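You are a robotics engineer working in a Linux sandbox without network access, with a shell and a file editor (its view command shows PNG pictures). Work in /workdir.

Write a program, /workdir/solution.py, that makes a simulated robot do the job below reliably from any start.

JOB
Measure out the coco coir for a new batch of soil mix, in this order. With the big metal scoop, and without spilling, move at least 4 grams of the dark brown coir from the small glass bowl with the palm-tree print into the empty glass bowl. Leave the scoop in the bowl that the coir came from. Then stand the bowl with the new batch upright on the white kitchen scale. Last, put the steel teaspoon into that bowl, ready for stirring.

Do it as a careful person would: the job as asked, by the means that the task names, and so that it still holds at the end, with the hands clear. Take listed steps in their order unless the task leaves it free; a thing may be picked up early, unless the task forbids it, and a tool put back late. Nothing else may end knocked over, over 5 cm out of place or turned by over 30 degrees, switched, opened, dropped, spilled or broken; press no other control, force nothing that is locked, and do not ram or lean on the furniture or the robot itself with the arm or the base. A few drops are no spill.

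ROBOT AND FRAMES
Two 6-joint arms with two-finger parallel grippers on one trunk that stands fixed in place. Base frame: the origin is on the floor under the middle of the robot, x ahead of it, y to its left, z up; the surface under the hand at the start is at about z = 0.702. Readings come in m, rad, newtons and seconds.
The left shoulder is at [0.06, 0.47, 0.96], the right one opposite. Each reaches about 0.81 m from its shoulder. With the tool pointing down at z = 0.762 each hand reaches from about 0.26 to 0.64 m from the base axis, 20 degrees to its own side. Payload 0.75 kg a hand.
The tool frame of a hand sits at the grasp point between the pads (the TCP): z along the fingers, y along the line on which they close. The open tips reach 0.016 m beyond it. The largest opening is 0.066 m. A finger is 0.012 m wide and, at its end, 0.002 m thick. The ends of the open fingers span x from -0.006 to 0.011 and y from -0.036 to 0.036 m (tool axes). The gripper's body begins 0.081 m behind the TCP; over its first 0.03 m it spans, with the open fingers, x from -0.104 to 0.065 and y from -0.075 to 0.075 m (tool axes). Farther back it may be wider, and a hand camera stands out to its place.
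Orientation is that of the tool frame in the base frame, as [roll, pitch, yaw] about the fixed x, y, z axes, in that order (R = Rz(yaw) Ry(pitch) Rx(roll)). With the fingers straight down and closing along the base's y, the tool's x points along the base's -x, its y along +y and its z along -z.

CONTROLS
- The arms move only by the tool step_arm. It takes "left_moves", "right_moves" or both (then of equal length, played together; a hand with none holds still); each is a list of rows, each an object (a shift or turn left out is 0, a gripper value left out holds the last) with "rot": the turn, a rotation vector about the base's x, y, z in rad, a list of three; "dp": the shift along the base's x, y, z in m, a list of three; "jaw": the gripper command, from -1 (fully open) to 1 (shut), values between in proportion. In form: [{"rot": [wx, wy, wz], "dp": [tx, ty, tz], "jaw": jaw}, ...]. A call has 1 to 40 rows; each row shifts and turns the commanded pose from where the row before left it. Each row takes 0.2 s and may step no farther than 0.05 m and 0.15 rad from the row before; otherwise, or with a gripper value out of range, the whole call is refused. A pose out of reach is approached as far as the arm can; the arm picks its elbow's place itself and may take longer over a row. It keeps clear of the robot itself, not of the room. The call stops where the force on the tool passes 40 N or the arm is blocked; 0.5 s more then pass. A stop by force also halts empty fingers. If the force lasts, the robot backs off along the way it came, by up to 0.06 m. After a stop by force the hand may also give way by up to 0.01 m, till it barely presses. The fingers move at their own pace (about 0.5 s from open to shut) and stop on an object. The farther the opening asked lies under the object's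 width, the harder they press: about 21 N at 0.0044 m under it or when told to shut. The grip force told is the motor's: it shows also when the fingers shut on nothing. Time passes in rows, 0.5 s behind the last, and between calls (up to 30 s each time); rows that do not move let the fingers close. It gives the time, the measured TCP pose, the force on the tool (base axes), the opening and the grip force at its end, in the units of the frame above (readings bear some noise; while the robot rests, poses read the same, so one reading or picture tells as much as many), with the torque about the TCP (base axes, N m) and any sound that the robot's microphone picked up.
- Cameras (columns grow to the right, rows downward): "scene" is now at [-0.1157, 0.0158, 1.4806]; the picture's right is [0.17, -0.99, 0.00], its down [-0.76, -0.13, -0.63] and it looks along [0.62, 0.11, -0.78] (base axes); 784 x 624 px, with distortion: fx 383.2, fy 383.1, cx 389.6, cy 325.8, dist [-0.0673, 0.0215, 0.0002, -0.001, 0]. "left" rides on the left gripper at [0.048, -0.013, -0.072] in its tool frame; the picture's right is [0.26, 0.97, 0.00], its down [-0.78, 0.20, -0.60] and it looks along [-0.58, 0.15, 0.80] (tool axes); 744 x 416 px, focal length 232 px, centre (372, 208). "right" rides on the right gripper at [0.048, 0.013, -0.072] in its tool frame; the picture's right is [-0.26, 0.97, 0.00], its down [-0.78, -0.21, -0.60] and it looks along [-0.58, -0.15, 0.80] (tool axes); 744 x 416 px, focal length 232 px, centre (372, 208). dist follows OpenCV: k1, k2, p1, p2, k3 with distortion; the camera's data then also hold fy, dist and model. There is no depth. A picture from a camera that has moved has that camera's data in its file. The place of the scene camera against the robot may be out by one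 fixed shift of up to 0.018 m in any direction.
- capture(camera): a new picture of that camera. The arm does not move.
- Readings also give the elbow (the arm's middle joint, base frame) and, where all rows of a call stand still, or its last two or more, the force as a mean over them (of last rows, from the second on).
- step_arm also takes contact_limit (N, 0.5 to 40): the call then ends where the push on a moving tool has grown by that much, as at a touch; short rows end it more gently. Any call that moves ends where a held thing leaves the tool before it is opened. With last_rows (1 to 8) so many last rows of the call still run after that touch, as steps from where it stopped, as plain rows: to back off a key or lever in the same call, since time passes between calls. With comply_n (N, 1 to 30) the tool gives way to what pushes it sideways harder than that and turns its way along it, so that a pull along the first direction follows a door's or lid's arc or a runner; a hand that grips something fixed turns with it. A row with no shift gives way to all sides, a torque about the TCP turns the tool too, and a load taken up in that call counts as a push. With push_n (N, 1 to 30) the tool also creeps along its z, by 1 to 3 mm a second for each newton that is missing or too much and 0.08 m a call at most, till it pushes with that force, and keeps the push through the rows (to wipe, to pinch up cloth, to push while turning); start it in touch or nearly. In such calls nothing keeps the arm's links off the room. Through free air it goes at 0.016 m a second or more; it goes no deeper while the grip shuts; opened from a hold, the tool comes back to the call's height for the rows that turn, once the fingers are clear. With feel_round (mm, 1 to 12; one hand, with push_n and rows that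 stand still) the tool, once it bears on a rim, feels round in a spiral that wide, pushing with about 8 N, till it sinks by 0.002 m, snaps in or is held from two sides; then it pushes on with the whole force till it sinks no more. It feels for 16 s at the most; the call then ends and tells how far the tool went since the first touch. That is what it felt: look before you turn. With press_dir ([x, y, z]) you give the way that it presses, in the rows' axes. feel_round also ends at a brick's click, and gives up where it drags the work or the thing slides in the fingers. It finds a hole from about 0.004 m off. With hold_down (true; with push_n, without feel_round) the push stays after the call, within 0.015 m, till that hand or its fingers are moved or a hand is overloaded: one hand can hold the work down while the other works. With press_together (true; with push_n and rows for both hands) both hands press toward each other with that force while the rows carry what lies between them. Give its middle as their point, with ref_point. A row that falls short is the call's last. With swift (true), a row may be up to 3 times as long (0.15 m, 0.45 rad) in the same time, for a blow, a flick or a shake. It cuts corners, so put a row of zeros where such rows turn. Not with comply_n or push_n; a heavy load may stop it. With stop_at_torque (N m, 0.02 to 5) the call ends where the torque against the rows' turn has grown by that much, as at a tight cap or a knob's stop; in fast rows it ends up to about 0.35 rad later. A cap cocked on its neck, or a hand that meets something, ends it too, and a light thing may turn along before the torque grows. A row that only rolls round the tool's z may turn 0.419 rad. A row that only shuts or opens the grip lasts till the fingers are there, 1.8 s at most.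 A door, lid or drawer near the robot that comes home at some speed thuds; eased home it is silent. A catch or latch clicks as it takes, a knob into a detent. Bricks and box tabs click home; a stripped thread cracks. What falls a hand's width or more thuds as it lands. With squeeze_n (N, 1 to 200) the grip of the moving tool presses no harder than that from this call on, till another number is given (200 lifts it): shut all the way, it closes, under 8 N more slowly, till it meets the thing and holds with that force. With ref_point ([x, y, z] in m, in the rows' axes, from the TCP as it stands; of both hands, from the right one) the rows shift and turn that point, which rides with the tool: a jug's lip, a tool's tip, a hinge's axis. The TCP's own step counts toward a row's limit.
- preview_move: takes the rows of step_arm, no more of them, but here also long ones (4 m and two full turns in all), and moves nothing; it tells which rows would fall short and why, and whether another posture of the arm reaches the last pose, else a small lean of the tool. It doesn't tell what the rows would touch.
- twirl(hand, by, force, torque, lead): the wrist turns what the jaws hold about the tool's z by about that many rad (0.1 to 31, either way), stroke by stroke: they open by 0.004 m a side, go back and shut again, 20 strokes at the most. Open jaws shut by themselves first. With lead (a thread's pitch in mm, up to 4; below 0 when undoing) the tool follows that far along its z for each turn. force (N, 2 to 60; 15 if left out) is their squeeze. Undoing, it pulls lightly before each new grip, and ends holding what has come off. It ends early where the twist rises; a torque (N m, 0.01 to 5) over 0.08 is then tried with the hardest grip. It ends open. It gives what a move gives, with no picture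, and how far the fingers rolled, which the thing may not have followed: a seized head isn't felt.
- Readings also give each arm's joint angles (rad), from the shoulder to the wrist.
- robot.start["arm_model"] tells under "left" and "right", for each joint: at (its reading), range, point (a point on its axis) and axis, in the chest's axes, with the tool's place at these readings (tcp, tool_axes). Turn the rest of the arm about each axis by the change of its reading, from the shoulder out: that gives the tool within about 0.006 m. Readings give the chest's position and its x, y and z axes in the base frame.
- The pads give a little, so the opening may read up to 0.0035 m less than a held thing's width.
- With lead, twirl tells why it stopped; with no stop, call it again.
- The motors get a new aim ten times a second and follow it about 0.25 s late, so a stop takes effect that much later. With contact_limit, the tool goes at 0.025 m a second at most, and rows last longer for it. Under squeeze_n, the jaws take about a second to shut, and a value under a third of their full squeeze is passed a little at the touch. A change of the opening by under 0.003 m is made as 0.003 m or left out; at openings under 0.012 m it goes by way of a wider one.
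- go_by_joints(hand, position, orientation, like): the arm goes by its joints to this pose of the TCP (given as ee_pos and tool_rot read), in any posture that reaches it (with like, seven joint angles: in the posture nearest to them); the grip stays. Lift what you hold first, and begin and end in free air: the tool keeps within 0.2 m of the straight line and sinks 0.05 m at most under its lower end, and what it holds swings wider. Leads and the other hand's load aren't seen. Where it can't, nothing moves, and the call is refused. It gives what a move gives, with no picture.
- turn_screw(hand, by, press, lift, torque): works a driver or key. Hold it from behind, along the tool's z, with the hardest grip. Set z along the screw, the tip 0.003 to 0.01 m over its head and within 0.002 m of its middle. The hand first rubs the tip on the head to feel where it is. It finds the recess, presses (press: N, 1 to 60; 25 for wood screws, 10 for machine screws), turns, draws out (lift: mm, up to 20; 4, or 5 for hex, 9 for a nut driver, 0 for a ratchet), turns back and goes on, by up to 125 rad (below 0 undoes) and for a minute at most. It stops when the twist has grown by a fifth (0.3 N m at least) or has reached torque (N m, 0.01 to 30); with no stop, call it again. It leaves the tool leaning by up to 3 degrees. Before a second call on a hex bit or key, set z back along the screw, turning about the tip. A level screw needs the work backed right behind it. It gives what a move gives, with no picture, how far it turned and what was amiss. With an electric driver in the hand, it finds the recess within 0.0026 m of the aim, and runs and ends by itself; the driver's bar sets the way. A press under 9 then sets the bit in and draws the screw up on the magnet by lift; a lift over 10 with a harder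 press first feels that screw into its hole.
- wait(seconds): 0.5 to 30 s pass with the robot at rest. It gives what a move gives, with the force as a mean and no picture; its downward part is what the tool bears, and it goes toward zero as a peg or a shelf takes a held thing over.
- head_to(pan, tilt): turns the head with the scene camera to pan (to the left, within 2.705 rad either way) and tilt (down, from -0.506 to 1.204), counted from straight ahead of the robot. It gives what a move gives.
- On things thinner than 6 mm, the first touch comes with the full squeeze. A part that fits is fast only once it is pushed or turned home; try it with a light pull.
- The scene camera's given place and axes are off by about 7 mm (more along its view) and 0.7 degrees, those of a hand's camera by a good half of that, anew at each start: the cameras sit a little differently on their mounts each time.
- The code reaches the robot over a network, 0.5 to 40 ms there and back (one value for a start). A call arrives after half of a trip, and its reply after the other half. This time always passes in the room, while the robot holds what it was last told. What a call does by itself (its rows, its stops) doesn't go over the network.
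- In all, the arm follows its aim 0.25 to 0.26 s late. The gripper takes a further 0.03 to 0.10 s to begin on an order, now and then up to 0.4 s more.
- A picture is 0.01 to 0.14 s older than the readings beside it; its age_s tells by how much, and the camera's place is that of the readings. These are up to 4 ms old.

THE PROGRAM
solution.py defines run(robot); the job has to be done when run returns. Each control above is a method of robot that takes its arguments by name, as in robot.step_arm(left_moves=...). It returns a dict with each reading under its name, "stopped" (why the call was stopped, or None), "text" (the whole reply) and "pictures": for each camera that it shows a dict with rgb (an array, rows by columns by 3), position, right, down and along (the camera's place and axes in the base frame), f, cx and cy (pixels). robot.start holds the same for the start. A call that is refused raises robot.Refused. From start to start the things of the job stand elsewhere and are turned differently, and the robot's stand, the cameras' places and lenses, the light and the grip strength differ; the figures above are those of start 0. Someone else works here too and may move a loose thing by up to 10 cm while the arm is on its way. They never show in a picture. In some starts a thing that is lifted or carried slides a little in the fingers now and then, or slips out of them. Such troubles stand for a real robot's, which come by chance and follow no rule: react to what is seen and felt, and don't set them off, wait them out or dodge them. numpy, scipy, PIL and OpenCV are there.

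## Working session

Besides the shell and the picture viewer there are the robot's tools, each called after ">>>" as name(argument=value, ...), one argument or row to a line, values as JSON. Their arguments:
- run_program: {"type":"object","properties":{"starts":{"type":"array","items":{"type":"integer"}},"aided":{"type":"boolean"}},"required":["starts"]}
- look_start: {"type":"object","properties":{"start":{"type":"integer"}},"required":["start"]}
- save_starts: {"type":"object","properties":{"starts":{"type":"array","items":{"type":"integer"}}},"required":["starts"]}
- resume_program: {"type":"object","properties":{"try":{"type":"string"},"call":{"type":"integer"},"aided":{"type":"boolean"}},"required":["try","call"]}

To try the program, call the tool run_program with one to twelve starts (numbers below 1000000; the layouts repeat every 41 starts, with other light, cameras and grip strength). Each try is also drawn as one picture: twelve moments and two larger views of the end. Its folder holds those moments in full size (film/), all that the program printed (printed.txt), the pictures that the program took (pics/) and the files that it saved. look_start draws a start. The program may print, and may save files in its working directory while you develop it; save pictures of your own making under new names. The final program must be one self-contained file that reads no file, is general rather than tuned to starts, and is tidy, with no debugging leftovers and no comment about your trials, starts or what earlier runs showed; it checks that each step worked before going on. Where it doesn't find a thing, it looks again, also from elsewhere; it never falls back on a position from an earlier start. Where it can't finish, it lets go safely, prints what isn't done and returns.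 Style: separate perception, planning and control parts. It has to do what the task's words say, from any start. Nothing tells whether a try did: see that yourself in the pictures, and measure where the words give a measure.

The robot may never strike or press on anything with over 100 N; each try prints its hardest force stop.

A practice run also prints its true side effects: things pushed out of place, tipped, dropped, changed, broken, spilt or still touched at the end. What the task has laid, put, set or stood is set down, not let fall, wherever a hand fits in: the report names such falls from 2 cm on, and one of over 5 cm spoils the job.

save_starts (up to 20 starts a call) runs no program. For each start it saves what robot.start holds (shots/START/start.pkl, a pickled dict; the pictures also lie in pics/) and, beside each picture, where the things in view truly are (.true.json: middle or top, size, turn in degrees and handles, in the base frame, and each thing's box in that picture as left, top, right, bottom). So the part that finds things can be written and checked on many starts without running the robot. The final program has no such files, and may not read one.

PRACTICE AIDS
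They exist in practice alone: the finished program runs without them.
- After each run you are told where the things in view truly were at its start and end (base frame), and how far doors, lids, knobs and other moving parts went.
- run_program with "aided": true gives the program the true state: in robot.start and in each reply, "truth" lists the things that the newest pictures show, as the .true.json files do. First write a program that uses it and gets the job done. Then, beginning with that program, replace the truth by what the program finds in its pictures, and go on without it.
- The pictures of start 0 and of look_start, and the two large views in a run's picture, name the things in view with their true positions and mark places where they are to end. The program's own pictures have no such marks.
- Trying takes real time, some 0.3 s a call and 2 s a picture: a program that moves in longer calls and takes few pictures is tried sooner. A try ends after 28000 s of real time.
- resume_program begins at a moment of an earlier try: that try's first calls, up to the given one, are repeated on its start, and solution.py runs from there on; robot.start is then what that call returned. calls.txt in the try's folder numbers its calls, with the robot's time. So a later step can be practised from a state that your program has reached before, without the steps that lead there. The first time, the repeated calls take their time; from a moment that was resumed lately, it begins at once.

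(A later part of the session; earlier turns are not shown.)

```bash
cd /workdir; cat src/50_planning.py
```

```text
# =============================================================================
# Planning
# =============================================================================

HEADINGS = np.radians(np.arange(-180, 180, 15))
TURNS = Pose(R=rot_z(HEADINGS))
HOVER = 0.05
MARGIN = 0.045
GAPE = 0.036


class World:
    """Where things stand, as last seen."""

    def __init__(self):
        self.poses = {}
        self.clutter = Clutter({}, [])
        self.failed_grips = []

    def distance(self, points, ignore=()):
        """How far the points lie from the robot's base plate and from the things."""
        nearest = box_distance(points, *PLATE)
        for shape, pose in self.poses.items():
            if shape not in ignore:
                nearest = np.minimum(nearest, shape.distance(pose.inv().apply(points)))
        return nearest


def hold_across(point, lean, roll, flip):
    """Tool poses on a handle that lies along x: straight down, but leaning toward x and rolled about it."""
    return Pose(point, rot_x(roll) @ rot_y(np.pi - lean) @ rot_z(np.where(flip, 0, np.pi)))


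def lowered(bowl, poses, points, gap):
    """The poses, in the bowl's frame, moved up or down till the points lie that gap over the glass."""
    return poses.shifted(bowl.lift(poses.apply(points), gap)[..., None] * UP)


def digging(course, near_gap):
    """Poses of the scoop in the coir bowl, for its pitches (degrees) and its tip's places from the middle."""
    pitch, place = np.transpose(course)
    R = rot_y(np.radians(pitch))
    poses = Pose(place[:, None] * [1, 0, 0] - turned(R, SCOOP.TIP), R)
    return lowered(COIR_BOWL, poses, SCOOP.hull, np.where(SCOOP.hull[:, 0] > 0.09, 0.002, near_gap))


def pouring(aside, twist):
    """Poses of the scoop over the batch bowl's floor from level to past upright, tipping aside and twisting."""
    overturn = np.radians(98) + 0.15 * np.abs(aside)
    last = Pose(R=rot_z(twist) @ rot_exp(overturn[:, None] * heading(aside + np.pi / 2)))
    R = Pose().toward(last[:, None], np.arange(1, 9) / 8).R
    poses = lowered(BATCH_BOWL, Pose(-turned(R, SCOOP.LOAD), R), SCOOP.hull, 0.012)
    poses = poses.shifted(np.maximum(0.04 - poses.apply(SCOOP.hull)[..., 2].min(-1), 0)[..., None] * UP)
    return Pose.courses(poised(BATCH_BOWL), *(poses[:, k] for k in range(8)))


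def carrying(start, end, height, pivot):
    """Seven poses that lift a thing, take it across and set it down; it turns about its pivot on the way."""
    first, last = ((pose @ Pose(pivot)) for pose in (start, end))
    top = np.maximum(first.p[..., 2], last.p[..., 2]) + height
    first, last = (pose.shifted((top - pose.p[..., 2])[..., None] * UP) for pose in (first, last))
    across = [first.toward(last, share) @ Pose(-pivot) for share in np.linspace(0, 1, 5)]
    return Pose.courses(start, *across, end)


def ferrying(start, end):
    """The scoop's way in a low arc from over one bowl to over another."""
    load = Pose(SCOOP.LOAD)
    return Pose.courses(*((start @ load).toward(end @ load, share).shifted(UP * 0.015 * np.sin(np.pi * share))
                          @ load.inv() for share in np.linspace(0, 1, 7)))


def poised(bowl):
    """The scoop's pose, tip up, with its load over the middle of a bowl."""
    return Pose(UP * (bowl.height + 0.06), rot_y(np.radians(-10))) @ Pose(-SCOOP.LOAD)


def dipping(pose):
    """The scoop's poses from poised over the coir bowl to one in it, with its load over the bowl all the while."""
    load = Pose(SCOOP.LOAD)
    turning = (poised(COIR_BOWL) @ load).toward((pose @ load).shifted(UP * 0.05), np.linspace(0, 1, 5))
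    return Pose.chain(turning @ load.inv(), pose.shifted(UP * 0.025))


def gape_for(askew):
    """How wide the fingers open for a thing that lies askew between them."""
    return GAPE if abs(bearing(askew.R[:, 0])) < 0.5 else 1.5 * GAPE


def closing_in(shape, tools, gape=GAPE):
    """Courses of the open hand toward holds: from hovering to as near as the table lets the fingertips come."""
    way = unit(-tools.R[..., 2] + (10 * UP if shape is SPOON else 0))
    lack = TABLE + 0.002 - tools.apply(HAND.tips(gape))[..., 2].min(-1)
    short = np.maximum(lack, 0) / np.maximum(way[..., 2], 0.3)
    return Pose.courses(*(tools.shifted(way * (short + more)[..., None]) for more in (HOVER, HOVER / 2, 0)))


def carried(shape, hold):
    """The balls of a held thing in the tool's frame."""
    return placed(hold.inv(), shape.balls)


def scoop_holds():
    """Holds on the scoop, how awkward each is, and how far askew the fingers may close.

    On the handle's neck, with the fingertips against the pan, it can't droop. A pinch of the pan's wall only serves to move it.
    """
    lean, roll, flip = combinations(np.radians([0, 10, 20, 30, 40]), np.radians([-15, 0, 15, 30]), [False, True])
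    neck = hold_across(np.zeros(3), lean, roll, flip)
    neck = neck.shifted(np.outer(neck.apply(HAND.tips(0.0))[..., 0].max(-1) + 0.001, [-1, 0, 0]))
    x, side, tilt, inward, turn = combinations([0.03, 0.06], [-1, 1], np.radians([-20, 0, 20]),
                                               np.radians([-5, 10, 25]), [False, True])
    wall = hold_across(np.c_[x, side * 0.036, 0.014 + 0 * x], tilt, -side * inward, turn)
    awkward = np.r_[0.5 * np.abs(roll - 0.1), 0.3 + np.abs(tilt) + 1.5 * np.abs(inward - 0.17)]
    return Pose.chain(neck, wall), awkward, np.zeros(1)


def spoon_holds():
    """The same for the teaspoon, with the tips of the shut fingers just over the table."""
    x, lean, roll, flip = combinations([-0.035, -0.008, 0.012], np.radians([-52, -44, -36, -27, -15, 0, 15, 27, 36, 44, 52]),
                                       np.radians([-10, -5, 0, 5, 10]), [False, True])
    holds = hold_across(np.c_[x, 0 * x, 0.005 + 0 * x], lean, roll, flip)
    holds = holds @ Pose([0, 0, -0.012])
    holds = holds.shifted(np.outer(0.001 - holds.apply(HAND.tips(0.006))[..., 2].min(-1), UP))
    return holds, 0.8 * lean**2 + 12 * roll**2 + 20 * np.abs(x + 0.008), np.radians(np.arange(-56, 57, 14))


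def cheapest(cost, failure):
    """The index of the least cost."""
    if not np.isfinite(cost).any():
        raise Trouble(failure)
    return np.unravel_index(np.argmin(cost), cost.shape)


STROKE = digging([(65, -0.028), (58, -0.016), (50, -0.001), (43, 0.014), (37, 0.028), (32, 0.038), (27, 0.046),
                  (21, 0.051), (14, 0.052), (6, 0.05), (-3, 0.045), (-12, 0.037)], 0.005)
STROKE = Pose.chain(dipping(STROKE[0]), STROKE, poised(COIR_BOWL))
BEDDING = digging([(55, -0.008), (45, 0.012), (37, 0.028), (31, 0.039)], 0.003)
BEDDING = Pose.chain(dipping(BEDDING[0]), BEDDING, digging([(29, 0.04)], 0.0))
POUR_ASIDE, POUR_TWIST = combinations(np.radians([-20, 0, 20]), np.radians(np.arange(-120, 121, 30)))
POURS = pouring(POUR_ASIDE, POUR_TWIST)
HOLDS = {SCOOP: scoop_holds(), SPOON: spoon_holds()}


class Planner:
    """Finds moves for one arm that it can reach and that keep clear of everything."""

    def __init__(self, arm, other, world):
        self.arm, self.other, self.world = arm, other, world

    def tightness(self, q, opening, load, ignore, margin=0.0):
        """For each posture: the least clearance of forearm, hand and load, and a cost for passing close."""
        elbow, wrist, tool = self.arm.kin.links(q)
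        parts = [(HAND.fingers(opening), 0.006), (HAND.BODY, 0.03)] + ([] if load is None else [(load, 0.02)])
        riding = np.concatenate([part for part, _ in parts])
        fore = wrist[..., None, :] + np.linspace(0.15, 1, 6)[:, None] * (elbow - wrist)[..., None, :]
        middles = np.concatenate([tool.apply(riding[:, :3]), fore], -2)
        radii = np.r_[riding[:, 3], [0.04] * 6]
        room = np.concatenate([[room] * len(part) for part, room in parts] + [[0.03] * 6])
        clear = self.world.distance(middles, ignore) - radii
        if self.other not in ignore:
            clear = np.minimum(clear, ball_distance(middles, self.other.bulk()) - radii - 0.02)
        clear = np.minimum(clear, middles[..., 2] - radii - TABLE + np.where(room < 0.03, 0.004, 0))
        room = np.maximum(room, margin)
        cost = 30 * np.maximum(room - clear, 0).max(-1)
        cost += 60 * np.maximum(room + radii - self.world.clutter.distance(middles), 0).max(-1)
        return clear.min(-1), cost

    def rate(self, tools, opening, load=None, ignore=(), margin=0.0):
        """A cost for each course of tool poses (the last axis); infinite where it can't be followed."""
        q = self.arm.inverse(tools)
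        room, steps = self.arm.room(q).min(-1), np.abs(np.diff(q, axis=-2))
        able = (room > 0.04) & (steps.max((-1, -2), initial=0) < 1.2)
        cost = np.where(able, 8 * np.maximum(0.45 - room, 0)**2 + 0.05 * steps[..., [3, 5]].sum((-1, -2)), np.inf)
        places = np.argwhere(able)
        for k in range(0, len(places), 200):
            index = tuple(places[k:k + 200].T)
            clear, tight = self.tightness(q[index], opening, load, ignore, margin)
            cost[index] += np.where(clear.min(-1) > 0.6 * margin, tight.max(-1), np.inf)
        return cost

    def route(self, goal, load=None, ignore=()):
        """Joint angles by which the arm gets to the goal's: straight, or rising and drawing in on the way."""
        start, opening = self.arm.target(), self.arm.opening()

        def ways_out(q):
            tool = self.arm.forward(q)
            inward = unit((self.arm.kin.shoulder - tool.p) * [1, 1, 0])
            shifts = [UP * 0.06, UP * 0.14, UP * 0.14 + inward * 0.06, UP * 0.22 + inward * 0.1, -0.08 * tool.R[:, 2]]
            steps = self.arm.inverse(tool.shifted(np.array(shifts)))
            return [[]] + [[step] for step in steps if self.arm.room(step) > 0 and np.abs(step - q).max() < 1.5]

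        least = min(0.01, self.tightness(np.array([start, goal]), opening, load, ignore)[0].min() - 0.002)
        middle = (start + goal) / 2
        routes = [[start, *out, *via, *home, goal] for out in ways_out(start) for home in ways_out(goal)
                  for via in ([], [np.r_[middle[0], PARKED[1:3], middle[3:]]])]
        costs = []
        for route in routes:
            legs = np.abs(np.diff(route, axis=0)) @ [1, 1, 1, 0.3, 0.5, 0.3]
            dense = np.concatenate([np.linspace(a, b, int(leg / 0.06) + 2) for a, b, leg in zip(route, route[1:], legs)])
            clear, tight = self.tightness(dense, opening, load, ignore, MARGIN)
            costs.append(0.5 * legs.sum() + tight.sum() if clear.min() > least else np.inf)
            if len(costs) == 1 and tight.max() == 0:
                break
        return routes[cheapest(np.array(costs), f"the {self.arm.side} arm finds no free way")[0]][1:]

    def view(self, points, distance, toward=None, unlike=()):
        """The cost and pose of the best view of the points: clear of the fingers, along a direction, and a new one."""
        point, camera = (points.min(0) + points.max(0)) / 2, self.arm.camera
        around, dip, roll, farther, nod = combinations(HEADINGS[::2], np.radians([40, 55, 70, 85]), HEADINGS[::2],
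                                                       [0.0, 0.06, 0.14], [0.25, 0.45])
        aim = rot_z(around) @ rot_y(np.pi / 2 + dip) @ rot_z(roll)
        sight = aim[..., 2]
        R = aim @ rot_x(-0.07 * self.arm.kin.sign) @ rot_y(nod)
        tools = Pose(point - (distance + farther)[:, None] * sight - turned(R, camera.pose.p), R)
        cost = 1 - sight @ unit(-UP if toward is None else toward) + 4 * farther
        cost += 0.04 * np.abs(self.arm.inverse(tools) - self.arm.target()).sum(-1)
        cost += 2.5 * (1 - camera.shows(tools.inv().apply(points)).mean(-1))
        line = point - sight[:, None] * np.linspace(0.06, distance, 5)[:, None]
        cost += 20 * np.maximum(0.03 - ball_distance(line, self.other.bulk()).min(-1), 0)
        for eye in unlike:
            cost += 6 * np.maximum(sight @ unit(point - eye) - 0.8, 0)
        cost += 2 * self.rate(tools[:, None], FULL_OPENING, margin=MARGIN)
        return cost.min(), tools[cost.argmin()]

    def reaching(self, shape, poses, holds, gape=GAPE):
        """The cost of closing in on the thing, or of drawing back from it, at these poses with these holds."""
        tools = poses @ holds
        courses = closing_in(shape, tools, gape)[..., ::2]
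        short = np.linalg.norm(tools.p - courses[..., -1].p, axis=-1)
        cost = self.rate(courses, gape, ignore=(shape, self.other)) + np.where(short < 0.007, 80 * short, np.inf)
        for failed in self.world.failed_grips:
            alike = (tools.R * failed.R).sum((-1, -2)) > 2.9
            cost += 0.5 * (alike & (np.linalg.norm(tools.p - failed.p, axis=-1) < 0.02))
        return cost

    def picking(self, shape):
        """For each hold on a utensil: the turn that the closing fingers give it, and the cost of taking it so."""
        holds, awkward, skews = HOLDS[shape]
        pivots = holds.apply([0, 0, 0.012]) * [1, 0, 0]
        askew = Pose(pivots, rot_z(skews)[:, None]) @ Pose(-pivots)
        reach = np.array([self.reaching(shape, self.world.poses[shape] @ askew[k], holds, gape_for(askew[k, 0]))
                          + 2 * skew**2 for k, skew in enumerate(skews)])
        return askew[reach.argmin(0), np.arange(len(awkward))], reach.min(0) + awkward

    def free_places(self, shape):
        """Poses near a utensil's present one in which it can lie on the table."""
        here = self.world.poses[shape]
        x, y, yaw = combinations(np.arange(-0.2, 0.13, 0.04), np.arange(-0.2, 0.21, 0.04), HEADINGS)
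        places = Pose(np.c_[here.p[0] + x, here.p[1] + y, np.full(len(x), TABLE)], rot_z(yaw)) @ shape.LYING
        points = places.apply(shape.balls[::2, :3])
        free = (self.world.distance(points, (shape,)).min(-1) > 0.025) & (points[..., 0].min(-1) > PLATE[1, 0] + 0.03)
        free &= places.p[:, 1] < self.world.poses[SCALE].p[1]
        return places[free & (self.world.clutter.distance(points).min(-1) > 0.02)]

    def shifting(self, shape, places, worth):
        """The best way to move a utensil to one of the places: its cost, the hold, its turn and the way."""
        askew, reach = self.picking(shape)
        first = np.argsort(reach)[:8]
        holds, askew, reach = HOLDS[shape][0][first], askew[first], reach[first]
        leaving = self.reaching(shape, places, holds[:, None])
        best = np.argsort(worth + 0.3 * leaving.min(0))[:60]
        heights = np.array([0.012, 0.04] if shape is SCOOP else [0.012, 0.04, 0.1])
        ways = carrying((self.world.poses[shape] @ askew)[:, None, None], places[best][:, None], heights, shape.GRIP)
        cost = np.stack([self.rate(ways[k] @ holds[k], 0.018, carried(shape, holds[k]), (shape, self.other))
                         for k in range(len(first))])
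        cost = 0.3 * (cost + leaving[:, best, None]) + worth[best, None] + 3 * heights + reach[:, None, None]
        k, place, height = np.unravel_index(cost.argmin(), cost.shape)
        return cost.min(), holds[k], askew[k], ways[k, place, height]

    def ferry(self, starts, ends, hold):
        """The cost of taking the scoop from each pose to each other."""
        return self.rate(ferrying(starts[:, None], ends) @ hold, 0.018, carried(SCOOP, hold), (SCOOP, self.other))

    def joining(self, ways, cost, hold):
        """The best of these ways of the scoop, from where it is now: the ferry to its start, and the way."""
        here = self.world.poses[SCOOP]
        best, = cheapest(cost + self.ferry(here[None], ways[:, 0], hold)[0], "the scoop can't be brought there")
        return ferrying(here, ways[best, 0]), ways[best]

    def pours(self, hold):
        """The best pours into the batch bowl, each beginning poised over it, and their costs."""
        headings = self.world.poses[BATCH_BOWL] @ TURNS
        cost = self.rate(headings[:, None, None] @ POURS[:, ::2] @ hold, 0.018, ignore=(SCOOP, self.other))
        cost += 0.4 * np.abs(POUR_ASIDE)
        best = np.argsort(cost.min(1))[:8]
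        return headings[best, None] @ POURS[cost[best].argmin(1)], cost[best].min(1)

    def strokes(self, hold):
        """The best strokes through the coir, and their costs with the pour that follows."""
        strokes = (self.world.poses[COIR_BOWL] @ TURNS)[:, None] @ STROKE
        cost = self.rate(strokes[:, ::2] @ hold, 0.018, ignore=(SCOOP, self.other))
        best = np.argsort(cost)[:6]
        strokes, cost = strokes[best], cost[best]
        if np.isfinite(cost).any():
            pours, pour_cost = self.pours(hold)
            cost += (self.ferry(strokes[:, -1], pours[:, 0], hold) + pour_cost).min(1)
        return strokes, cost

    def scoop_use(self, holds):
        """What the later work costs with each hold on the scoop."""
        return np.array([self.strokes(holds[k])[1].min() if x < 0 else np.inf for k, x in enumerate(holds.p[:, 0])])

    def beddings(self, hold):
        """Ways to lay the scoop into the coir bowl, and their costs; its handle should be out of the way."""
        ways = (self.world.poses[COIR_BOWL] @ TURNS)[:, None] @ BEDDING
        cost = self.rate(ways @ hold, 0.018, ignore=(SCOOP, self.other)) + self.reaching(SCOOP, ways[:, -1], hold)
        handle = ways[:, -1].apply([-0.09, 0, 0])
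        for shape in (BATCH_BOWL, SPOON):
            cost += 6 * np.maximum(0.24 - np.linalg.norm((handle - self.world.poses[shape].p)[:, :2], axis=1), 0)
        return ways, cost

    def bowl_grip(self, bowl, goal):
        """A hold on the bowl's rim from which it can be stood at the goal."""
        around, lean, flip = combinations(HEADINGS, np.radians([-30, -15, 0, 15, 30]), [False, True])
        level = bowl.height - 0.014
        wall = np.array([0, np.interp(level, bowl.levels, bowl.radii) - bowl.WALL / 2, level])
        holds = Pose(R=rot_z(around)) @ hold_across(wall, lean, np.radians(-12), flip)
        standing = self.world.poses[bowl]
        cost = self.reaching(bowl, standing, holds) + np.abs(lean)
        best = np.argsort(cost)[:40]
        cost = cost[best] + [self.bowl_ways(bowl, standing, holds[k], goal)[1].min() for k in best]
        return holds[best[cheapest(cost, f"the {bowl.name} can't be reached")]]

    def bowl_ways(self, bowl, start, hold, goal):
        """Ways to stand the held bowl upright at the goal, turned more or less, and their costs."""
        turns = np.radians(np.arange(-120, 121, 15))
        ends = Pose(goal, rot_z(bearing(start.R[:, 0]) + turns))
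        rise = max(goal[2], TABLE + SCALE.PAN[2]) + 0.028 - max(goal[2], start.p[2])
        ways = carrying(start, ends, max(rise, 0.0), np.zeros(3))
        ignore = (bowl, SCALE, SPOON, self.other)
        cost = self.rate(ways @ hold, 0.004, ignore=ignore) + 0.3 * np.abs(turns)
        return ways, cost + self.reaching(bowl, ends, hold)

    def spoon_use(self, holds):
        """What laying the teaspoon into the batch bowl costs with each hold."""
        return self.spoon_ways(holds[:, None, None])[1].min(-1)

    def spoon_ways(self, hold):
        """Ways to lay the held teaspoon on the batch bowl's floor with its handle on the rim, and their costs."""
        R = rot_y(np.radians(38))
        leaning = lowered(BATCH_BOWL, Pose([0.02, 0, 0] - turned(R, SPOON.TIP), R), SPOON.hull, 0.003)
        ways = (self.world.poses[BATCH_BOWL] @ TURNS)[:, None] @ leaning.shifted(np.outer([0.09, 0.03, 0], UP))
        ignore = (SPOON, self.other)
        return ways, self.rate(ways @ hold, 0.02, ignore=ignore)


def plan_pick(planners, shape, use_of):
    """How to pick up a utensil: the arm's side, a hold, the turn that the closing fingers give it, and a way.

    The way is None if the hold serves for the later work, whose cost use_of tells.
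    Otherwise it lays the utensil where a better hold can be had.
    """
    holds, awkward, _ = HOLDS[shape]
    uses = np.array([use_of(planner, holds) + awkward for planner in planners])
    user = cheapest(uses, f"the {shape.name} can't be brought where it is needed")[0]
    options = []
    for planner, use in zip(planners, uses):
        askew, reach = planner.picking(shape)
        k = np.argmin(reach + use)
        options.append((reach[k] + use[k], planner.arm.side, holds[k], askew[k], None))
    if min(option[0] for option in options) > uses.min() + 1.2:
        places, later = planners[user].free_places(shape), np.argsort(uses[user])[:8]
        distance, angle = planners[user].world.poses[shape].gap(places)
        worth = (planners[user].reaching(shape, places[:, None], holds[later]) + uses[user, later]).min(-1)
        for planner in planners:
            if np.isfinite(worth).any() and np.isfinite(planner.picking(shape)[1]).any():
                cost, *move = planner.shifting(shape, places, worth + 1.5 * distance + 0.1 * angle)
                options.append((cost + 0.5, planner.arm.side, *move))
    best, = cheapest(np.array([option[0] for option in options]), f"the {shape.name} can't be picked up where it lies")
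    return options[best][1:]
```

```bash
cd /workdir; cat src/30_calibration.py src/40_perception.py
```

```text
# =============================================================================
# Perception: calibration
# =============================================================================

SURVEY_POSTURES = np.array([
    [-0.1, 0.1, 1.9, 0.5, 1.1, -1.8],
    [0.3, -0.5, 2.6, 0.9, 0.7, -0.7],
    [0.4, 0.5, 1.2, -0.2, 1.9, -0.2],
    [0.7, 0.7, 1.1, 0.7, 1.4, 0.2],
    [1.1, 0.7, 1.0, -0.6, 1.4, 1.2],
    [0.9, 0.7, 1.0, 0.0, 1.0, -1.5],
    [1.4, 0.1, 1.8, -0.7, 1.6, -1.5],
    [0.9, 0.0, 1.6, 0.0, 1.7, 0.6],
])


def find_features(view):
    """Rays and descriptors of features: in the picture itself, and in its plan of the table."""
    sift = cv2.SIFT_create(1200, contrastThreshold=0.015)
    grey = cv2.createCLAHE(2.0, (6, 6)).apply(cv2.cvtColor(view.rgb, cv2.COLOR_RGB2GRAY))
    free = view.free.astype(np.uint8)
    grid = Grid(0.14, 0.8, -0.6, 0.55, 0.0013)
    plan = view.sample(grey, grid.points(TABLE))
    plan_free = cv2.erode(view.sample(free, grid.points(TABLE)), np.ones((9, 9)))
    sets = []
    for image, mask in ((grey, free), (plan, plan_free)):
        keys, descriptors = sift.detectAndCompute(image, mask)
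        if len(keys) < 3:
            sets.append(None)
            continue
        pixels = np.array([key.pt for key in keys]) - 0.25
        if image is plan:
            pixels = view.project(np.c_[grid.place(pixels[:, ::-1]), np.full(len(keys), TABLE)])
        sets.append((view.rays(pixels), np.sqrt(descriptors / descriptors.sum(1, keepdims=True))))
    return sets


def match_features(views):
    """Pairs of rays that show the same point: the two views' numbers, then the two rays."""
    features = [find_features(view) for view in views]
    matches = []
    for i in range(len(views)):
        for j in range(i):
            for first, second in zip(features[i], features[j]):
                if first is None or second is None:
                    continue
                likeness = first[1] @ second[1].T
                rows, best = np.arange(len(likeness)), likeness.argmax(1)
                top, mutual = likeness[rows, best], likeness.argmax(0)[best] == rows
                likeness[rows, best] = -1
                good = mutual & (1 - top < 0.6 * (1 - likeness.max(1)))
                if good.sum() >= 5:
                    matches.append((np.full(good.sum(), i), np.full(good.sum(), j),
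                                    first[0][good], second[0][best[good]]))
    if not matches:
        raise Trouble("the cameras show nothing to calibrate the arms by")
    return [np.concatenate(column) for column in zip(*matches)]


def calibrate(rig, views):
    """Find the joints' offsets and the cameras' true places, so that all views agree.

    Matched rays have to meet, and most of them on the table. Returns, for each camera,
    the number of matches that agree in the end.
    """
    i, j, ray_i, ray_j = match_features(views)
    arm_spread = [0.03, 0.015, 0.015, 0.06, 0.03, 0.06] + [0.002] * 3 + [0.005] * 3 + [0.004] * 3
    spread = np.array([0.015] * 3 + [0.012] * 3 + arm_spread * 2)

    def misfit(x):
        rig.scene_error = x[:6]
        for side, part in zip(SIDES, x[6:].reshape(2, -1)):
            arm = rig.arms[side]
            arm.offsets, arm.base_error, arm.mount_error = part[:6], part[6:9], part[9:]
        for view in views:
            rig.place_camera(view)
        p, R = np.array([v.pose.p for v in views]), np.array([v.pose.R for v in views])
        a, b = np.einsum("nij,nj->ni", R[i], ray_i), np.einsum("nij,nj->ni", R[j], ray_j)
        base = p[j] - p[i]
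        normal_a, normal_b = np.cross(base, a), np.cross(base, b)
        skew = (normal_a * b).sum(1) / np.sqrt((normal_a**2 + normal_b**2).sum(1))
        reach_a = (TABLE - p[i, 2:]) / np.minimum(a[:, 2:], -0.05)
        reach_b = (TABLE - p[j, 2:]) / np.minimum(b[:, 2:], -0.05)
        apart = (a * reach_a - b * reach_b - base)[:, :2] / np.hypot(reach_a, reach_b)
        return np.c_[skew, apart] * 232

    x = np.zeros(len(spread))
    for scale in (40, 30, 20, 12, 8, 5, 3, 2, 1.5, 1, 1, 0.7, 0.5, 0.5, 0.5):
        r = misfit(x)
        slope = np.stack([(misfit(x + 1e-5 * e) - r).ravel() / 1e-5 for e in np.eye(len(x))], 1)
        meeting = 1 / (1 + (r[:, 0] / scale)**2)**2
        on_table = 0.3 / (1 + (r[:, 1]**2 + r[:, 2]**2) / (1.5 * scale)**2)**2
        weight = np.c_[meeting, on_table, on_table].ravel() * 0.3 / scale**2
        x = x - np.linalg.solve((slope.T * weight) @ slope + np.diag(spread**-2),
                                slope.T @ (weight * r.ravel()) + x / spread**2)
    agree = np.linalg.norm(misfit(x), axis=1) < 1.5
    names = np.array([view.name for view in views])
    return {name: int((agree & ((names[i] == name) | (names[j] == name))).sum()) for name in SIDES + ("scene",)}



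# =============================================================================
# Perception: finding things by their outlines
# =============================================================================

WORK_AREA = np.array([0.12, 0.8, -0.62, 0.56])
COIR_GRAMS_PER_M2 = 2200
CELL, LEVEL, DIRECTIONS = 0.002, 0.008, 16
SOFT_EDGE = {"grey": 0.05, "dark": 0.06}


def channel(view, name):
    """One quality of each pixel, as a log ratio, so that exposure and colour cast only add a constant."""
    if name not in view.cache:
        red, green, blue = cv2.split(np.log(cv2.GaussianBlur(view.rgb.astype(np.float32), (0, 0), 0.6) + 12))
        view.cache.update(grey=blue - red, dark=-(red + green) / 2, green=green - red)
    return view.cache[name]


def slopes(image):
    return np.dstack([cv2.Sobel(image, cv2.CV_32F, *axis, scale=0.125) for axis in ((1, 0), (0, 1))])


class EdgeStack:
    """How well the views agree on edges in level planes over a part of the table, for each direction."""

    def __init__(self, shape, views, grid):
        self.shape, self.views, self.grid, self.planes = shape, views, grid, {}

    def plane(self, level):
        if level not in self.planes:
            points = self.grid.points(TABLE + level * LEVEL)
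            total, count = np.zeros((DIRECTIONS,) + points.shape[:2], np.float32), 0.7
            for view in self.views:
                seen = cv2.erode(view.shows(points).astype(np.float32), np.ones((3, 3)))
                seen *= np.minimum(0.45 / np.linalg.norm(points - view.pose.p, axis=-1), 1).astype(np.float32)
                slope = slopes(cv2.GaussianBlur(view.sample(channel(view, self.shape.CUE), points), (0, 0), 0.7))
                size = np.linalg.norm(slope, axis=-1) + 1e-6
                way, strength = slope / size[..., None], seen * size / (size + SOFT_EDGE[self.shape.CUE])
                for k, (x, y, _) in enumerate(heading(np.arange(DIRECTIONS) * 2 * np.pi / DIRECTIONS).tolist()):
                    match = way[..., 1] * x + way[..., 0] * y
                    match = (match if self.shape.CUE == "dark" else np.maximum(match, 0))**2
                    total[k] += cv2.dilate(strength * match * match, np.ones((3, 3)))
                count = count + seen
            self.planes[level] = (total - total.mean(0)) / count
        return self.planes[level]

    def best(self, stance):
        """A map of how well the outline fits, for a thing that stands like this over each cell."""
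        points, tangents, inward = outline_from(self.shape, stance, stance.p + UP)
        across = np.cross(UP, tangents)
        across *= np.sign((across * inward).sum(1, keepdims=True))
        direction = np.round(bearing(across) / (2 * np.pi) * DIRECTIONS).astype(int) % DIRECTIONS
        steps = np.round(np.c_[points[:, :2] / CELL, (points[:, 2] - TABLE) / LEVEL]).astype(int)
        rim = int(self.shape.REACH / CELL)
        rows, columns = np.array(self.grid.x.shape) - 2 * rim
        fit = np.zeros((rows, columns), np.float32)
        for (i, j, level), k in zip(steps[::2], direction[::2]):
            fit += self.plane(level)[k, rim + i:rim + i + rows, rim + j:rim + j + columns]
        return fit / len(steps[::2]), rim


def outline_from(shape, pose, eye):
    points, tangents, inward = shape.outline(pose.inv().apply(eye))
    return pose.apply(points), tangents @ pose.R.T, inward @ pose.R.T


def candidates(shape, views, area, stances, count):
    """The poses within the area at which the thing's outline fits best."""
    margin = shape.REACH * np.array([-1, 1, -1, 1])
    stack = EdgeStack(shape, views, Grid(*(area + margin), CELL))
    best = which = None
    for k in range(stances.shape[0]):
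        fit, rim = stack.best(stances[k])
        if best is None:
            best, which = fit, np.zeros(fit.shape, int)
        which[fit > best] = k
        best = np.maximum(best, fit)
    peaks = np.argwhere(best == cv2.dilate(best, np.ones((11, 11))))
    peaks = peaks[np.argsort(-best[tuple(peaks.T)])[:count]]
    return [stances[which[i, j]].shifted([*stack.grid.place([i + rim, j + rim]), 0]) for i, j in peaks]


def edge_matches(shape, pose, view, reach):
    """For the outline's points in view: the points, and what is known of the nearest edge across each.

    That is: how many pixels a shift of the point moves it toward the edge, how many pixels off the edge lies,
    how clear it is, and how many pixels a metre spans there.
    """
    points, tangents, inward = outline_from(shape, pose, view.pose.p)
    seen = view.shows(points)
    points, tangents, inward = points[seen], tangents[seen], inward[seen]
    if len(points) < 4:
        return None
    pixels = view.project(points)
    gain = np.stack([(view.project(points + 1e-4 * axis) - pixels) / 1e-4 for axis in np.eye(3)], -1)
    normal = unit(turned(gain, tangents)[:, ::-1] * [1, -1] + 1e-9)
    normal *= np.where((normal * turned(gain, inward)).sum(1, keepdims=True) < 0, -1, 1)
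    pull = turned(back(gain), normal)
    zoom = np.linalg.norm(pull, axis=1)
    span = np.clip(reach * zoom, 1.5, 40)
    offsets = span[:, None] * np.linspace(-1.2, 1.2, 2 * int(min(3 * span.max(), 40)) + 1)
    line = (pixels[:, None] + offsets[..., None] * normal[:, None]).astype(np.float32)
    clarity = np.zeros(offsets.shape)
    for name, weight in shape.EDGES.items():
        if ("slopes", name) not in view.cache:
            view.cache["slopes", name] = slopes(channel(view, name)) * (cv2.erode(view.free, np.ones((3, 3))) > 0)[..., None]
        slope = cv2.remap(view.cache["slopes", name], line[..., 0], line[..., 1], cv2.INTER_LINEAR)
        size, rise = np.linalg.norm(slope, axis=-1) + 1e-6, (slope * normal[:, None]).sum(-1)
        rise = np.maximum(rise, 0) if name == shape.CUE else np.abs(rise)
        crest = rise >= ndimage.maximum_filter1d(rise, 3, axis=1, mode="constant", cval=np.inf)
        clarity = np.maximum(clarity, weight * crest * (rise / size)**6 * size / (size + SOFT_EDGE[name]))
    rows, best = np.arange(len(points)), (clarity * np.exp(-0.5 * (offsets / span[:, None])**2)).argmax(1)
    return points, pull, offsets[rows, best], clarity[rows, best], zoom


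def refine(shape, start, views, spread, pivot=None, reach=0.008):
    """Fit the outline to the edges in all views. Returns the pose and the evidence for it.

    The spread tells how far the pose may change: along, across and up, then in roll, pitch and yaw about the pivot.
    Each camera may be a little off its place as well, by its own slack.
    """
    frame = Pose(start.p if pivot is None else pivot, rot_z(bearing(start.R[:, 0])))
    spread = np.r_[spread, np.concatenate([view.slack for view in views])]
    x = np.zeros(len(spread))
    for reach in np.r_[np.geomspace(reach, 0.002, 6), 0.002, 0.0015]:
        pose = frame.nudged(x[:6]) @ frame.inv() @ start
        normal, pull_sum, evidence = np.diag(spread**-2.0), -x / spread**2, []
        for k, view in enumerate(views):
            own = slice(6 + 3 * k, 9 + 3 * k)
            matches = edge_matches(shape, pose.shifted(x[own]), view, reach)
            if matches is None:
                continue
            points, pull, offset, clarity, zoom = matches
            noise = 0.6 + 0.0006 * zoom
            weight = 0.25 * clarity / noise**2 / (1 + (offset / np.maximum(0.5 * reach * zoom, noise))**2)
            slope = np.zeros((len(points), len(x)))
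            slope[:, :6] = np.c_[pull @ frame.R, np.cross(points - frame.p, pull) @ frame.R]
            slope[:, own] = pull
            normal += (slope.T * weight) @ slope
            pull_sum += slope.T @ (weight * offset)
            evidence.append(clarity * np.exp(-0.5 * (offset / noise)**2))
        x += np.linalg.solve(normal, pull_sum)
    return frame.nudged(x[:6]) @ frame.inv() @ start, np.concatenate(evidence + [[]])


def resting(shape, height, yaws, pitches=(0,), rolls=(0,)):
    """Poses over the origin, turned by these angles (degrees), with the lowest point at that height over the table."""
    yaw, pitch, roll = (np.radians(angle) for angle in combinations(yaws, pitches, rolls))
    poses = Pose(R=rot_z(yaw) @ rot_y(pitch) @ rot_x(roll))
    return poses.shifted((TABLE + height - poses.apply(shape.hull)[..., 2].min(-1))[:, None] * UP)


# How each thing may lie on the table, and how far a fit may move and turn it from there.
ON_TABLE = {SCOOP: resting(SCOOP, 0, range(0, 360, 4), rolls=(-25, 0, 25)), SPOON: resting(SPOON, 0, range(0, 360, 3)),
            SCALE: resting(SCALE, 0, range(0, 180, 2)), COIR_BOWL: resting(COIR_BOWL, 0, [0]),
            BATCH_BOWL: resting(BATCH_BOWL, 0, [0])}
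UPRIGHT = [0.02, 0.02, 0.0005, 0.002, 0.002, 1e-6]
SPREAD = {SCOOP: [0.02, 0.02, 0.001, 0.4, 0.02, 0.2], SPOON: [0.02, 0.02, 0.0005, 0.02, 0.005, 0.2],
          SCALE: [0.02, 0.02, 0.0005, 0.002, 0.002, 0.1], COIR_BOWL: UPRIGHT, BATCH_BOWL: UPRIGHT}
# How a utensil may lean in a bowl: what shows of it, its stances, and how far from the bowl's middle.
LEANING = {SCOOP: (SCOOP, resting(SCOOP, 0.008, range(0, 360, 6), (26, 34, 42), (-25, 0, 25)), 0.09),
           SPOON: (SPOON_HANDLE, resting(SPOON, 0.008, range(0, 360, 5), (24, 32, 40)), 0.04)}
LOOSE = [0.015, 0.015, 0.006, 0.4, 0.15, 0.2]
# The share of an outline that chance edges may cover, and the least share that counts as the thing.
CHANCE = {SCOOP: (0.17, 0.26), SPOON: (0.15, 0.25), SPOON_HANDLE: (0.2, 0.3), SCALE: (0.2, 0.3),
          COIR_BOWL: (0.1, 0.18), BATCH_BOWL: (0.1, 0.2)}


def square(middle, half):
    return np.repeat(middle[:2], 2) + half * np.array([-1, 1, -1, 1])


def share_of(points, views, name, level):
    """The share of the points that have more than that level of a quality, over all views that show them."""
    passed = [view.sample(channel(view, name), points)[view.shows(points)] > level for view in views]
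    return np.concatenate(passed + [[0]]).mean()


def likeness(shape, pose, views):
    """From 0 to 1, how well the colours suit the thing: palms on the bowls, steel or white for the rest."""
    if isinstance(shape, Bowl):
        wall = np.concatenate([ring(shape.radius * 0.95, shape.height * level, 60) for level in (0.62, 0.7, 0.78)])
        return min(share_of(pose.apply(wall), views, "green", 0.05) / 0.08, 1)
    return min(share_of(pose.apply(shape.FACE), views, "grey", -0.45) / 0.6, 1)


def facing_scale(pose, views):
    """The scale's pose, turned round if its display and key show at the far end."""
    marks = np.zeros(2)
    for k, sign in enumerate((-1, 1)):
        end = pose.apply(np.column_stack(combinations(sign * np.linspace(0.075, 0.095, 4), np.linspace(-0.06, 0.06, 25),
                                                      SCALE.PAN[2:])))
        for view in views:
            darkness = view.sample(channel(view, "dark"), end)[view.shows(end)]
            marks[k] += np.abs(darkness - np.median(darkness)).sum() if len(darkness) > 50 else 0
    return pose if marks[0] >= marks[1] else pose @ Pose(R=rot_z(np.pi))


def best_fit(shape, starts, views, spread, trust, pivot=None):
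    """The best fit from these starts, or None if none is the thing; trust tells how likely a pose is (0 to 1)."""
    chance, least = CHANCE[shape]

    def fit(start):
        pose, evidence = refine(shape, start, views, spread, pivot)
        worth = (evidence * trust(pose) - chance).sum()
        return worth, worth / max(len(evidence), 1) + chance, pose

    fits = sorted(map(fit, starts), key=lambda result: -result[0])
    if isinstance(shape, (Scoop, Spoon)) and pivot is None:
        fits += [fit(fits[0][2] @ Pose([along, 0, 0])) for along in (-0.024, -0.012, 0.012, 0.024)]
    worth, share, pose = max(fits, key=lambda result: result[0])
    return pose if worth > 4 and share > least else None


def vacant(shape, pose, poses):
    """Whether a thing's middle lies beside the bowls and the scale, as it must unless it is being weighed."""
    return not any(other.covers(poses[other].inv().apply(pose.apply(shape.MIDDLE)))
                   for other in {COIR_BOWL, BATCH_BOWL, SCALE} & set(poses) - {shape}
                   if {shape, other} != {BATCH_BOWL, SCALE})


def find(shape, poses, views):
    """Where the views show a thing on the table, apart from the things with known poses; or None."""
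    starts = candidates(shape, views, WORK_AREA, ON_TABLE[shape], 8)
    pose = best_fit(shape, starts, views, SPREAD[shape], lambda fit: likeness(shape, fit, views) * vacant(shape, fit, poses))
    return facing_scale(pose, views) if shape is SCALE and pose else pose


def holds_tip(bowl, place, shape, pose):
    """Whether a utensil's working end lies down in a bowl."""
    tip = place.inv().apply(pose.apply(shape.TIP))
    return np.hypot(*tip[:2]) < 0.9 * bowl.radius and tip[2] < 0.6 * bowl.height


def leaning_in(bowl, place, shape, guess, views):
    """Where the views show a utensil that leans in a bowl, or None."""
    look, stances, reach = LEANING[shape]
    starts = candidates(look, views, square(place.p, reach), stances.shifted(UP * (place.p[2] - TABLE)), 6) + [guess]
    return best_fit(look, starts, views, LOOSE, partial(holds_tip, bowl, place, shape))


def locate(shape, poses, views):
    """Where the views show a thing at rest near its last known pose, or None."""
    guess, stances = poses[shape], ON_TABLE[shape]
    raised = guess.apply(shape.MIDDLE)[2] > stances[0].apply(shape.MIDDLE)[2] + 0.01
    if raised and shape in LEANING:
        for bowl in (BATCH_BOWL, COIR_BOWL):
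            if np.linalg.norm((guess.apply(shape.TIP) - poses[bowl].p)[:2]) < bowl.radius + 0.02:
                pose = leaning_in(bowl, poses[bowl], shape, guess, views)
                if pose:
                    return pose
    starts = candidates(shape, views, square(guess.p, 0.13), stances, 6) + ([] if raised else [guess])
    if raised and shape is BATCH_BOWL:
        starts += candidates(shape, views, square(poses[SCALE].p, 0.08), stances.shifted(UP * SCALE.PAN[2]), 3)
    pose = best_fit(shape, starts, views, SPREAD[shape],
                    lambda fit: vacant(shape, fit, poses) * (isinstance(shape, Bowl) or likeness(shape, fit, views)))
    if pose is None:
        return None
    turn = bearing(guess.R[:, 0]) - bearing(pose.R[:, 0])
    if shape is SCALE:
        return pose @ Pose(R=rot_z(np.pi * np.round(turn / np.pi)))
    return pose @ Pose(R=rot_z(turn)) if isinstance(shape, Bowl) else pose


def in_hand(shape, guess, grip, views):
    """The pose of a held thing, which may have turned about the grip's middle or slid in the fingers; or None."""
    if shape is SCOOP:
        axes, angles = guess.R, combinations([0, -15, 15], [0, -12, 12, 24], [0])
    else:
        axes, angles = grip.R, combinations([0, -6, 6], [0, -8, 8], [0])
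    pivot = Pose(grip.p, axes)
    starts = pivot @ Pose(R=rot_exp(np.radians(np.column_stack(angles)))) @ pivot.inv() @ guess
    return best_fit(shape, [starts[k] for k in range(starts.shape[0])], views, [0.006, 0.004, 0.004, 0.15, 0.15, 0.06],
                    lambda fit: 1.0, grip.p)


def coir_grams(place, view):
    """The least weight of the dark crumbs on the batch bowl's floor, by the area that they cover."""
    grid = Grid(-0.06, 0.06, -0.06, 0.06, 0.0005)
    floor = place.apply(grid.points(0.009))
    seen = view.shows(floor) & (np.hypot(grid.x, grid.y) < 0.06)
    if seen.mean() < 0.6:
        raise Trouble("the batch bowl's floor is hidden")
    green = np.log(view.sample(cv2.GaussianBlur(view.rgb[..., 1].astype(np.float32), (0, 0), 0.8), floor) + 4)
    dark = ndimage.binary_opening(seen & (green < np.percentile(green[seen], 75) - 0.5), np.ones((5, 5)))
    return dark.sum() * grid.cell**2 * COIR_GRAMS_PER_M2


class Clutter:
    """The room that other things take up: what no view sees through to the bare table, and leaves."""

    GRID, HEIGHTS = Grid(0.2, 0.84, -0.62, 0.48, 0.01), np.arange(0.015, 0.32, 0.01)

    def __init__(self, poses, views):
        points = np.stack([self.GRID.points(TABLE + height) for height in self.HEIGHTS], 2)
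        taken, bare, green = np.zeros((3,) + points.shape[:-1])
        for view in views:
            known = sum(view.silhouette(pose.apply(np.r_[shape.hull, shape.outline(UP)[0]])) for shape, pose in poses.items())
            seen, wood = view.shows(points), view.sample(self.wood(view), points) > 0.5
            bare += seen & wood
            taken += seen & ~wood & (view.sample(known, points) < 0.5)
            green += seen & (view.sample(channel(view, "green"), points) > 0.2)
        standing = np.logical_and.accumulate((taken >= 2) & (taken >= 3 * bare), 2)
        leaves = (green >= 4) & (green > 0.6 * taken) & (bare == 0)
        solid = ndimage.binary_opening(standing | leaves, np.ones((2, 2, 1)))
        # Glass stands higher than what it holds.
        solid |= solid[..., 2:3] & (self.HEIGHTS < 0.08)
        self.clearance = ndimage.distance_transform_edt(~solid) * self.GRID.cell if solid.any() else np.ones(solid.shape)

    @staticmethod
    def wood(view):
        red, green, blue = cv2.split(np.log(cv2.GaussianBlur(view.rgb.astype(np.float32), (0, 0), 1.0) + 2))
        rough = cv2.GaussianBlur(np.abs(red - cv2.GaussianBlur(red, (0, 0), 3)), (0, 0), 1.5)
        brown = (np.abs(red - green - 0.375) < 0.275) & (green - blue > 0.18) & (red > np.log(40))
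        return (brown & (rough < 0.05)).astype(np.float32)

    def distance(self, points):
        cells = (points - [*self.GRID.origin, TABLE + self.HEIGHTS[0]]) / self.GRID.cell
        index = np.clip(np.round(cells), 0, np.array(self.clearance.shape) - 1).astype(int)
        beyond = np.linalg.norm(cells - index, axis=-1) * self.GRID.cell
        return np.hypot(self.clearance[tuple(np.moveaxis(index, -1, 0))], beyond) - 0.007
```

```bash
cd /workdir; cat dev/jl.py dev/d4.py dev/build.sh dev/trace.py dev/truth.py; ls runs | tr '\n' ' '
```

```text
# joint logs: commanded joint path per call and the reading at its end
from sol import *; import pickle,sys
def jlog(run,upto=None):
    D=pickle.load(open(f'/workdir/runs/{run}/log.pkl','rb')); st=D['start']; kin={s:Kinematics(s,st) for s in SIDES}
    rp=lambda r,s:Pose(r[s+'_ee_pos'],Rotation.from_euler('xyz',r[s+'_tool_rot']).as_matrix())
    aim={s:rp(st,s) for s in SIDES}; out={s:[] for s in SIDES}
    for n,(name,kw,r) in enumerate(D['calls'][:upto],1):
        if name!='step_arm': continue
        s='left' if 'left_moves' in kw else 'right'; path=[kin[s].inverse(aim[s])]
        for row in kw[s+'_moves']:
            aim[s]=Pose(aim[s].p+row.get('dp',0),rot_exp(row.get('rot',[0,0,0]))@aim[s].R); path.append(kin[s].inverse(aim[s]))
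        out[s].append(dict(n=n,path=np.array(path),q=kin[s].inverse(rp(r,s)),raw=np.delete(r[s+'_joint angles'],2),F=np.array(r[s+'_contact_force']),M=np.array(r[s+'_ft_torque']),stopped=r['stopped'],t=r['clock'],open=r[s+'_opening']))
        if r['stopped']: aim[s]=rp(r,s)
    return out,kin
if __name__=='__main__':
    L,kin=jlog(sys.argv[1]); prev=None
    for e in L[sys.argv[2]]:
        if int(sys.argv[3])<=e['n']<=int(sys.argv[4]): print(e['n'],len(e['path'])-1,'q',e['q'].round(2),'dcmd',((e['path'][-1]-e['path'][0])*1000).round(),'last',((e['path'][-1]-e['path'][-2])*1000).round(),'read-cmd',((e['q']-e['path'][-1])*1000).round())
from jl import *
for s in SIDES:
  print(s)
  for run in sys.argv[1:]:
    L,kin=jlog(run,54); out=[]
    for e in L[s][:10]:
        A=kin[s].forward(e['path'][-1]); R=kin[s].forward(e['q']); out.append(' '.join(f'{x:3.0f}' for x in rot_log(A.R.T@R.R)*1000))
    print(run[4:].ljust(7),' |'.join(out))
for run in sys.argv[1:3]:
    L,kin=jlog(run,54)
    for e in L['right'][:10]: print(e['q'].round(2),((e['q']-e['path'][-1])*1000).round(),np.sign(e['path'][-1]-e['path'][-2]))
#!/bin/bash
# [REPLAY="run,n"] build.sh [experiment files]  -> solution.py ; also dev/sol.py for offline use
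cd /workdir
R=None; [ -n "$REPLAY" ] && R="('${REPLAY%,*}',${REPLAY#*,})"
{ cat src/*.py dev/harness.py; echo "REPLAY=$R"; [ -n "$1" ] && cat "$@"; } > dev/sol.py
if [ -n "$1" ]; then cp dev/sol.py solution.py; else cat src/*.py > solution.py; fi
python3 -m py_compile solution.py
# logging around the job
def _fmt(T): return 'None' if T is None else f"{np.round(T.p*1000).astype(int)} ypr{np.round(Rotation.from_matrix(T.R).as_euler('ZYX',degrees=True)).astype(int)}"
def _traced(cls,name,after=None):
    f=getattr(cls,name)
    def g(self,*a,**k):
        rob=self.rig.robot; sh=[x.name for x in a if hasattr(x,'name')]
        P(f"[{rob.n} v{len(VIEWS)} t{self.rig.reading['clock']:.0f}]",name,*sh)
        r=f(self,*a,**k)
        if after: after(self,r,*a)
        return r
    setattr(cls,name,g)
def _held(job,r,w,*a):
    t=job.rig.robot.truth.get(NAMES[w.held]); P('   held',w.held.name,'open',round(w.arm.opening(),4),'F',np.round(w.arm.read('contact_force'),0),'hold',_fmt(w.hold),(t['centre'],t['tilt']) if t else '')
for _n in ('survey','inspect','take','move_load','fill','leave_scoop','weigh','add_spoon'): _traced(Job,_n)
_traced(Job,'grams_in_batch',lambda job,r:(P('   grams',r),print(f'g={r:.1f}',end=' ')))
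_attempt=Job.attempt
def _att(s,a):
    r=_attempt(s,a)
    if isinstance(r,Exception): P('   TROUBLE',s.rig.robot.n,r); print('T:',s.rig.robot.n,str(r)[:70])
    return r
Job.attempt=_att
_traced(Job,'grasp',lambda job,r,w,sh,hold,*a:P('   ->',w.arm.side,'open',w.arm.opening(),'planned',_fmt(hold),'err',(w.hold.p-hold.p)*1000)); _traced(Job,'check_hold',_held); _traced(Worker,'release')
FITS=[]; _refine=refine; _last=[]
def refine(*a,**k):
    r=_refine(*a,**k); _last.append(r); return r
def _logged(name):
    f=globals()[name]
    def g(shape,*a):
        _last.clear(); views=a[-1]; before=a[0].get(shape) if isinstance(a[0],dict) else a[0]; t0=_time.process_time()
        args=[{s.name:(T.p,T.R) for s,T in x.items()} if isinstance(x,dict) else (x.p,x.R) for x in a[:-1]]
        r=f(shape,*a); ids=[VIEWS.index(v) for v in views]
        FITS.append((name,shape.name,args,ids,None if r is None else (r.p,r.R)))
        own=[e for p,e in _last if r is not None and np.linalg.norm(p.p-r.p)<1e-9]; far=[e for p,e in _last if len(e) and (r is None or np.linalg.norm(p.apply(shape.MIDDLE)-r.apply(shape.MIDDLE))>0.03)]
        ev=lambda es:(lambda e:f'{e.mean():.2f}/{len(e)}')(max(es,key=lambda e:(e-0.15).sum())) if es else '-'
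        mv='' if r is None or before is None else f"moved {np.round((r.apply(shape.MIDDLE)-before.apply(shape.MIDDLE))*1000).astype(int)} {np.degrees(before.gap(r)[1]):.0f}deg"
        P(f'   #{len(FITS)-1} {name} {shape.name} v{ids[0]}-{ids[-1]} {_fmt(r)} ev {ev(own)} other {ev(far)} {mv} {_time.process_time()-t0:.1f}s')
        return r
    globals()[name]=g
for _n in ('find','locate','in_hand'): _logged(_n)
_take0=Spy._take
def _take(s,r):
    for t in r.get('truth') or []:
        o=s.truth.get(t['name'])
        if o and 'centre' in t and 'button' not in t['name'] and 'tumbler' not in t['name'] and (np.abs(np.array(o['centre'])-t['centre']).max()>0.003 or o.get('tilt')!=t.get('tilt')) and not any(w.held and NAMES[w.held]==t['name'] for w in (JOB[0].workers if JOB else [])):
            P('   MOVED',s.n+1,t['name'],o['centre'],o['yaw'],'->',t['centre'],t['yaw'],'tilt',t['tilt'])
    _take0(s,r)
Spy._take=_take
JOB=[]; _init=Job.__init__
def _job_init(s,robot): _init(s,robot); JOB[:]=[s]
Job.__init__=_job_init
_run=run
def run(robot):
    robot=Spy(robot,REPLAY)
    try: _run(robot)
    except Exception: P(_tb.format_exc()); print(_tb.format_exc()[-400:])
    finally: dump(robot,FITS)
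# truth in place of perception
NAMES={SCOOP:'flour scoop',SPOON:'teaspoon',SCALE:'kitchen scale',COIR_BOWL:'small palm-print bowl',BATCH_BOWL:'medium palm-print bowl'}
def true_pose(shape,T,guess=None):
    t=T[NAMES[shape]]; c=np.array(t['centre']); yaw=np.radians(t['yaw'])
    if shape is SCOOP:
        if t['tilt']<4: return Pose(np.r_[c[:2],c[2]+0.001],rot_z(yaw+np.pi))@Pose([-0.02,0,0],rot_x(np.radians(-10.2)))
        d=unit(c-t['handles'][0]); R=rot_z(bearing(d))@rot_y(-np.arcsin(d[2])+0.06)
        return Pose(c,R)@Pose([-0.02,0,0.001])
    if shape is SPOON and t['tilt']>10 and t.get('handles'):
        d=unit(c-t['handles'][0]); return Pose(c,rot_z(bearing(d))@rot_y(-np.arcsin(d[2])))@Pose([0,0,-0.007])
    if shape is SPOON: return Pose(c-UP*0.007,rot_z(yaw))
    if shape is SCALE: return Pose(np.r_[c[:2],TABLE],rot_z(yaw+np.pi/2))
    return Pose(np.r_[c[:2],t['foot_top_z'][0]],np.eye(3) if guess is None else rot_z(bearing(guess.R[:,0])))
004_start0 005_start0 005_start3 005_start7 006_start0 007_start3 008_start0 009_start3 010_start8 011_start8 012_start8 013_start0 013_start8 014_start0 015_start1 015_start14 015_start16 015_start22 015_start28 015_start34 015_start40 015_start7 016_start22 017_start1 017_start22 017_start29 017_start34 017_start40 017_start7 018_start0 018_start2 018_start3 018_start4 018_start5 018_start6 019_start6 
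```

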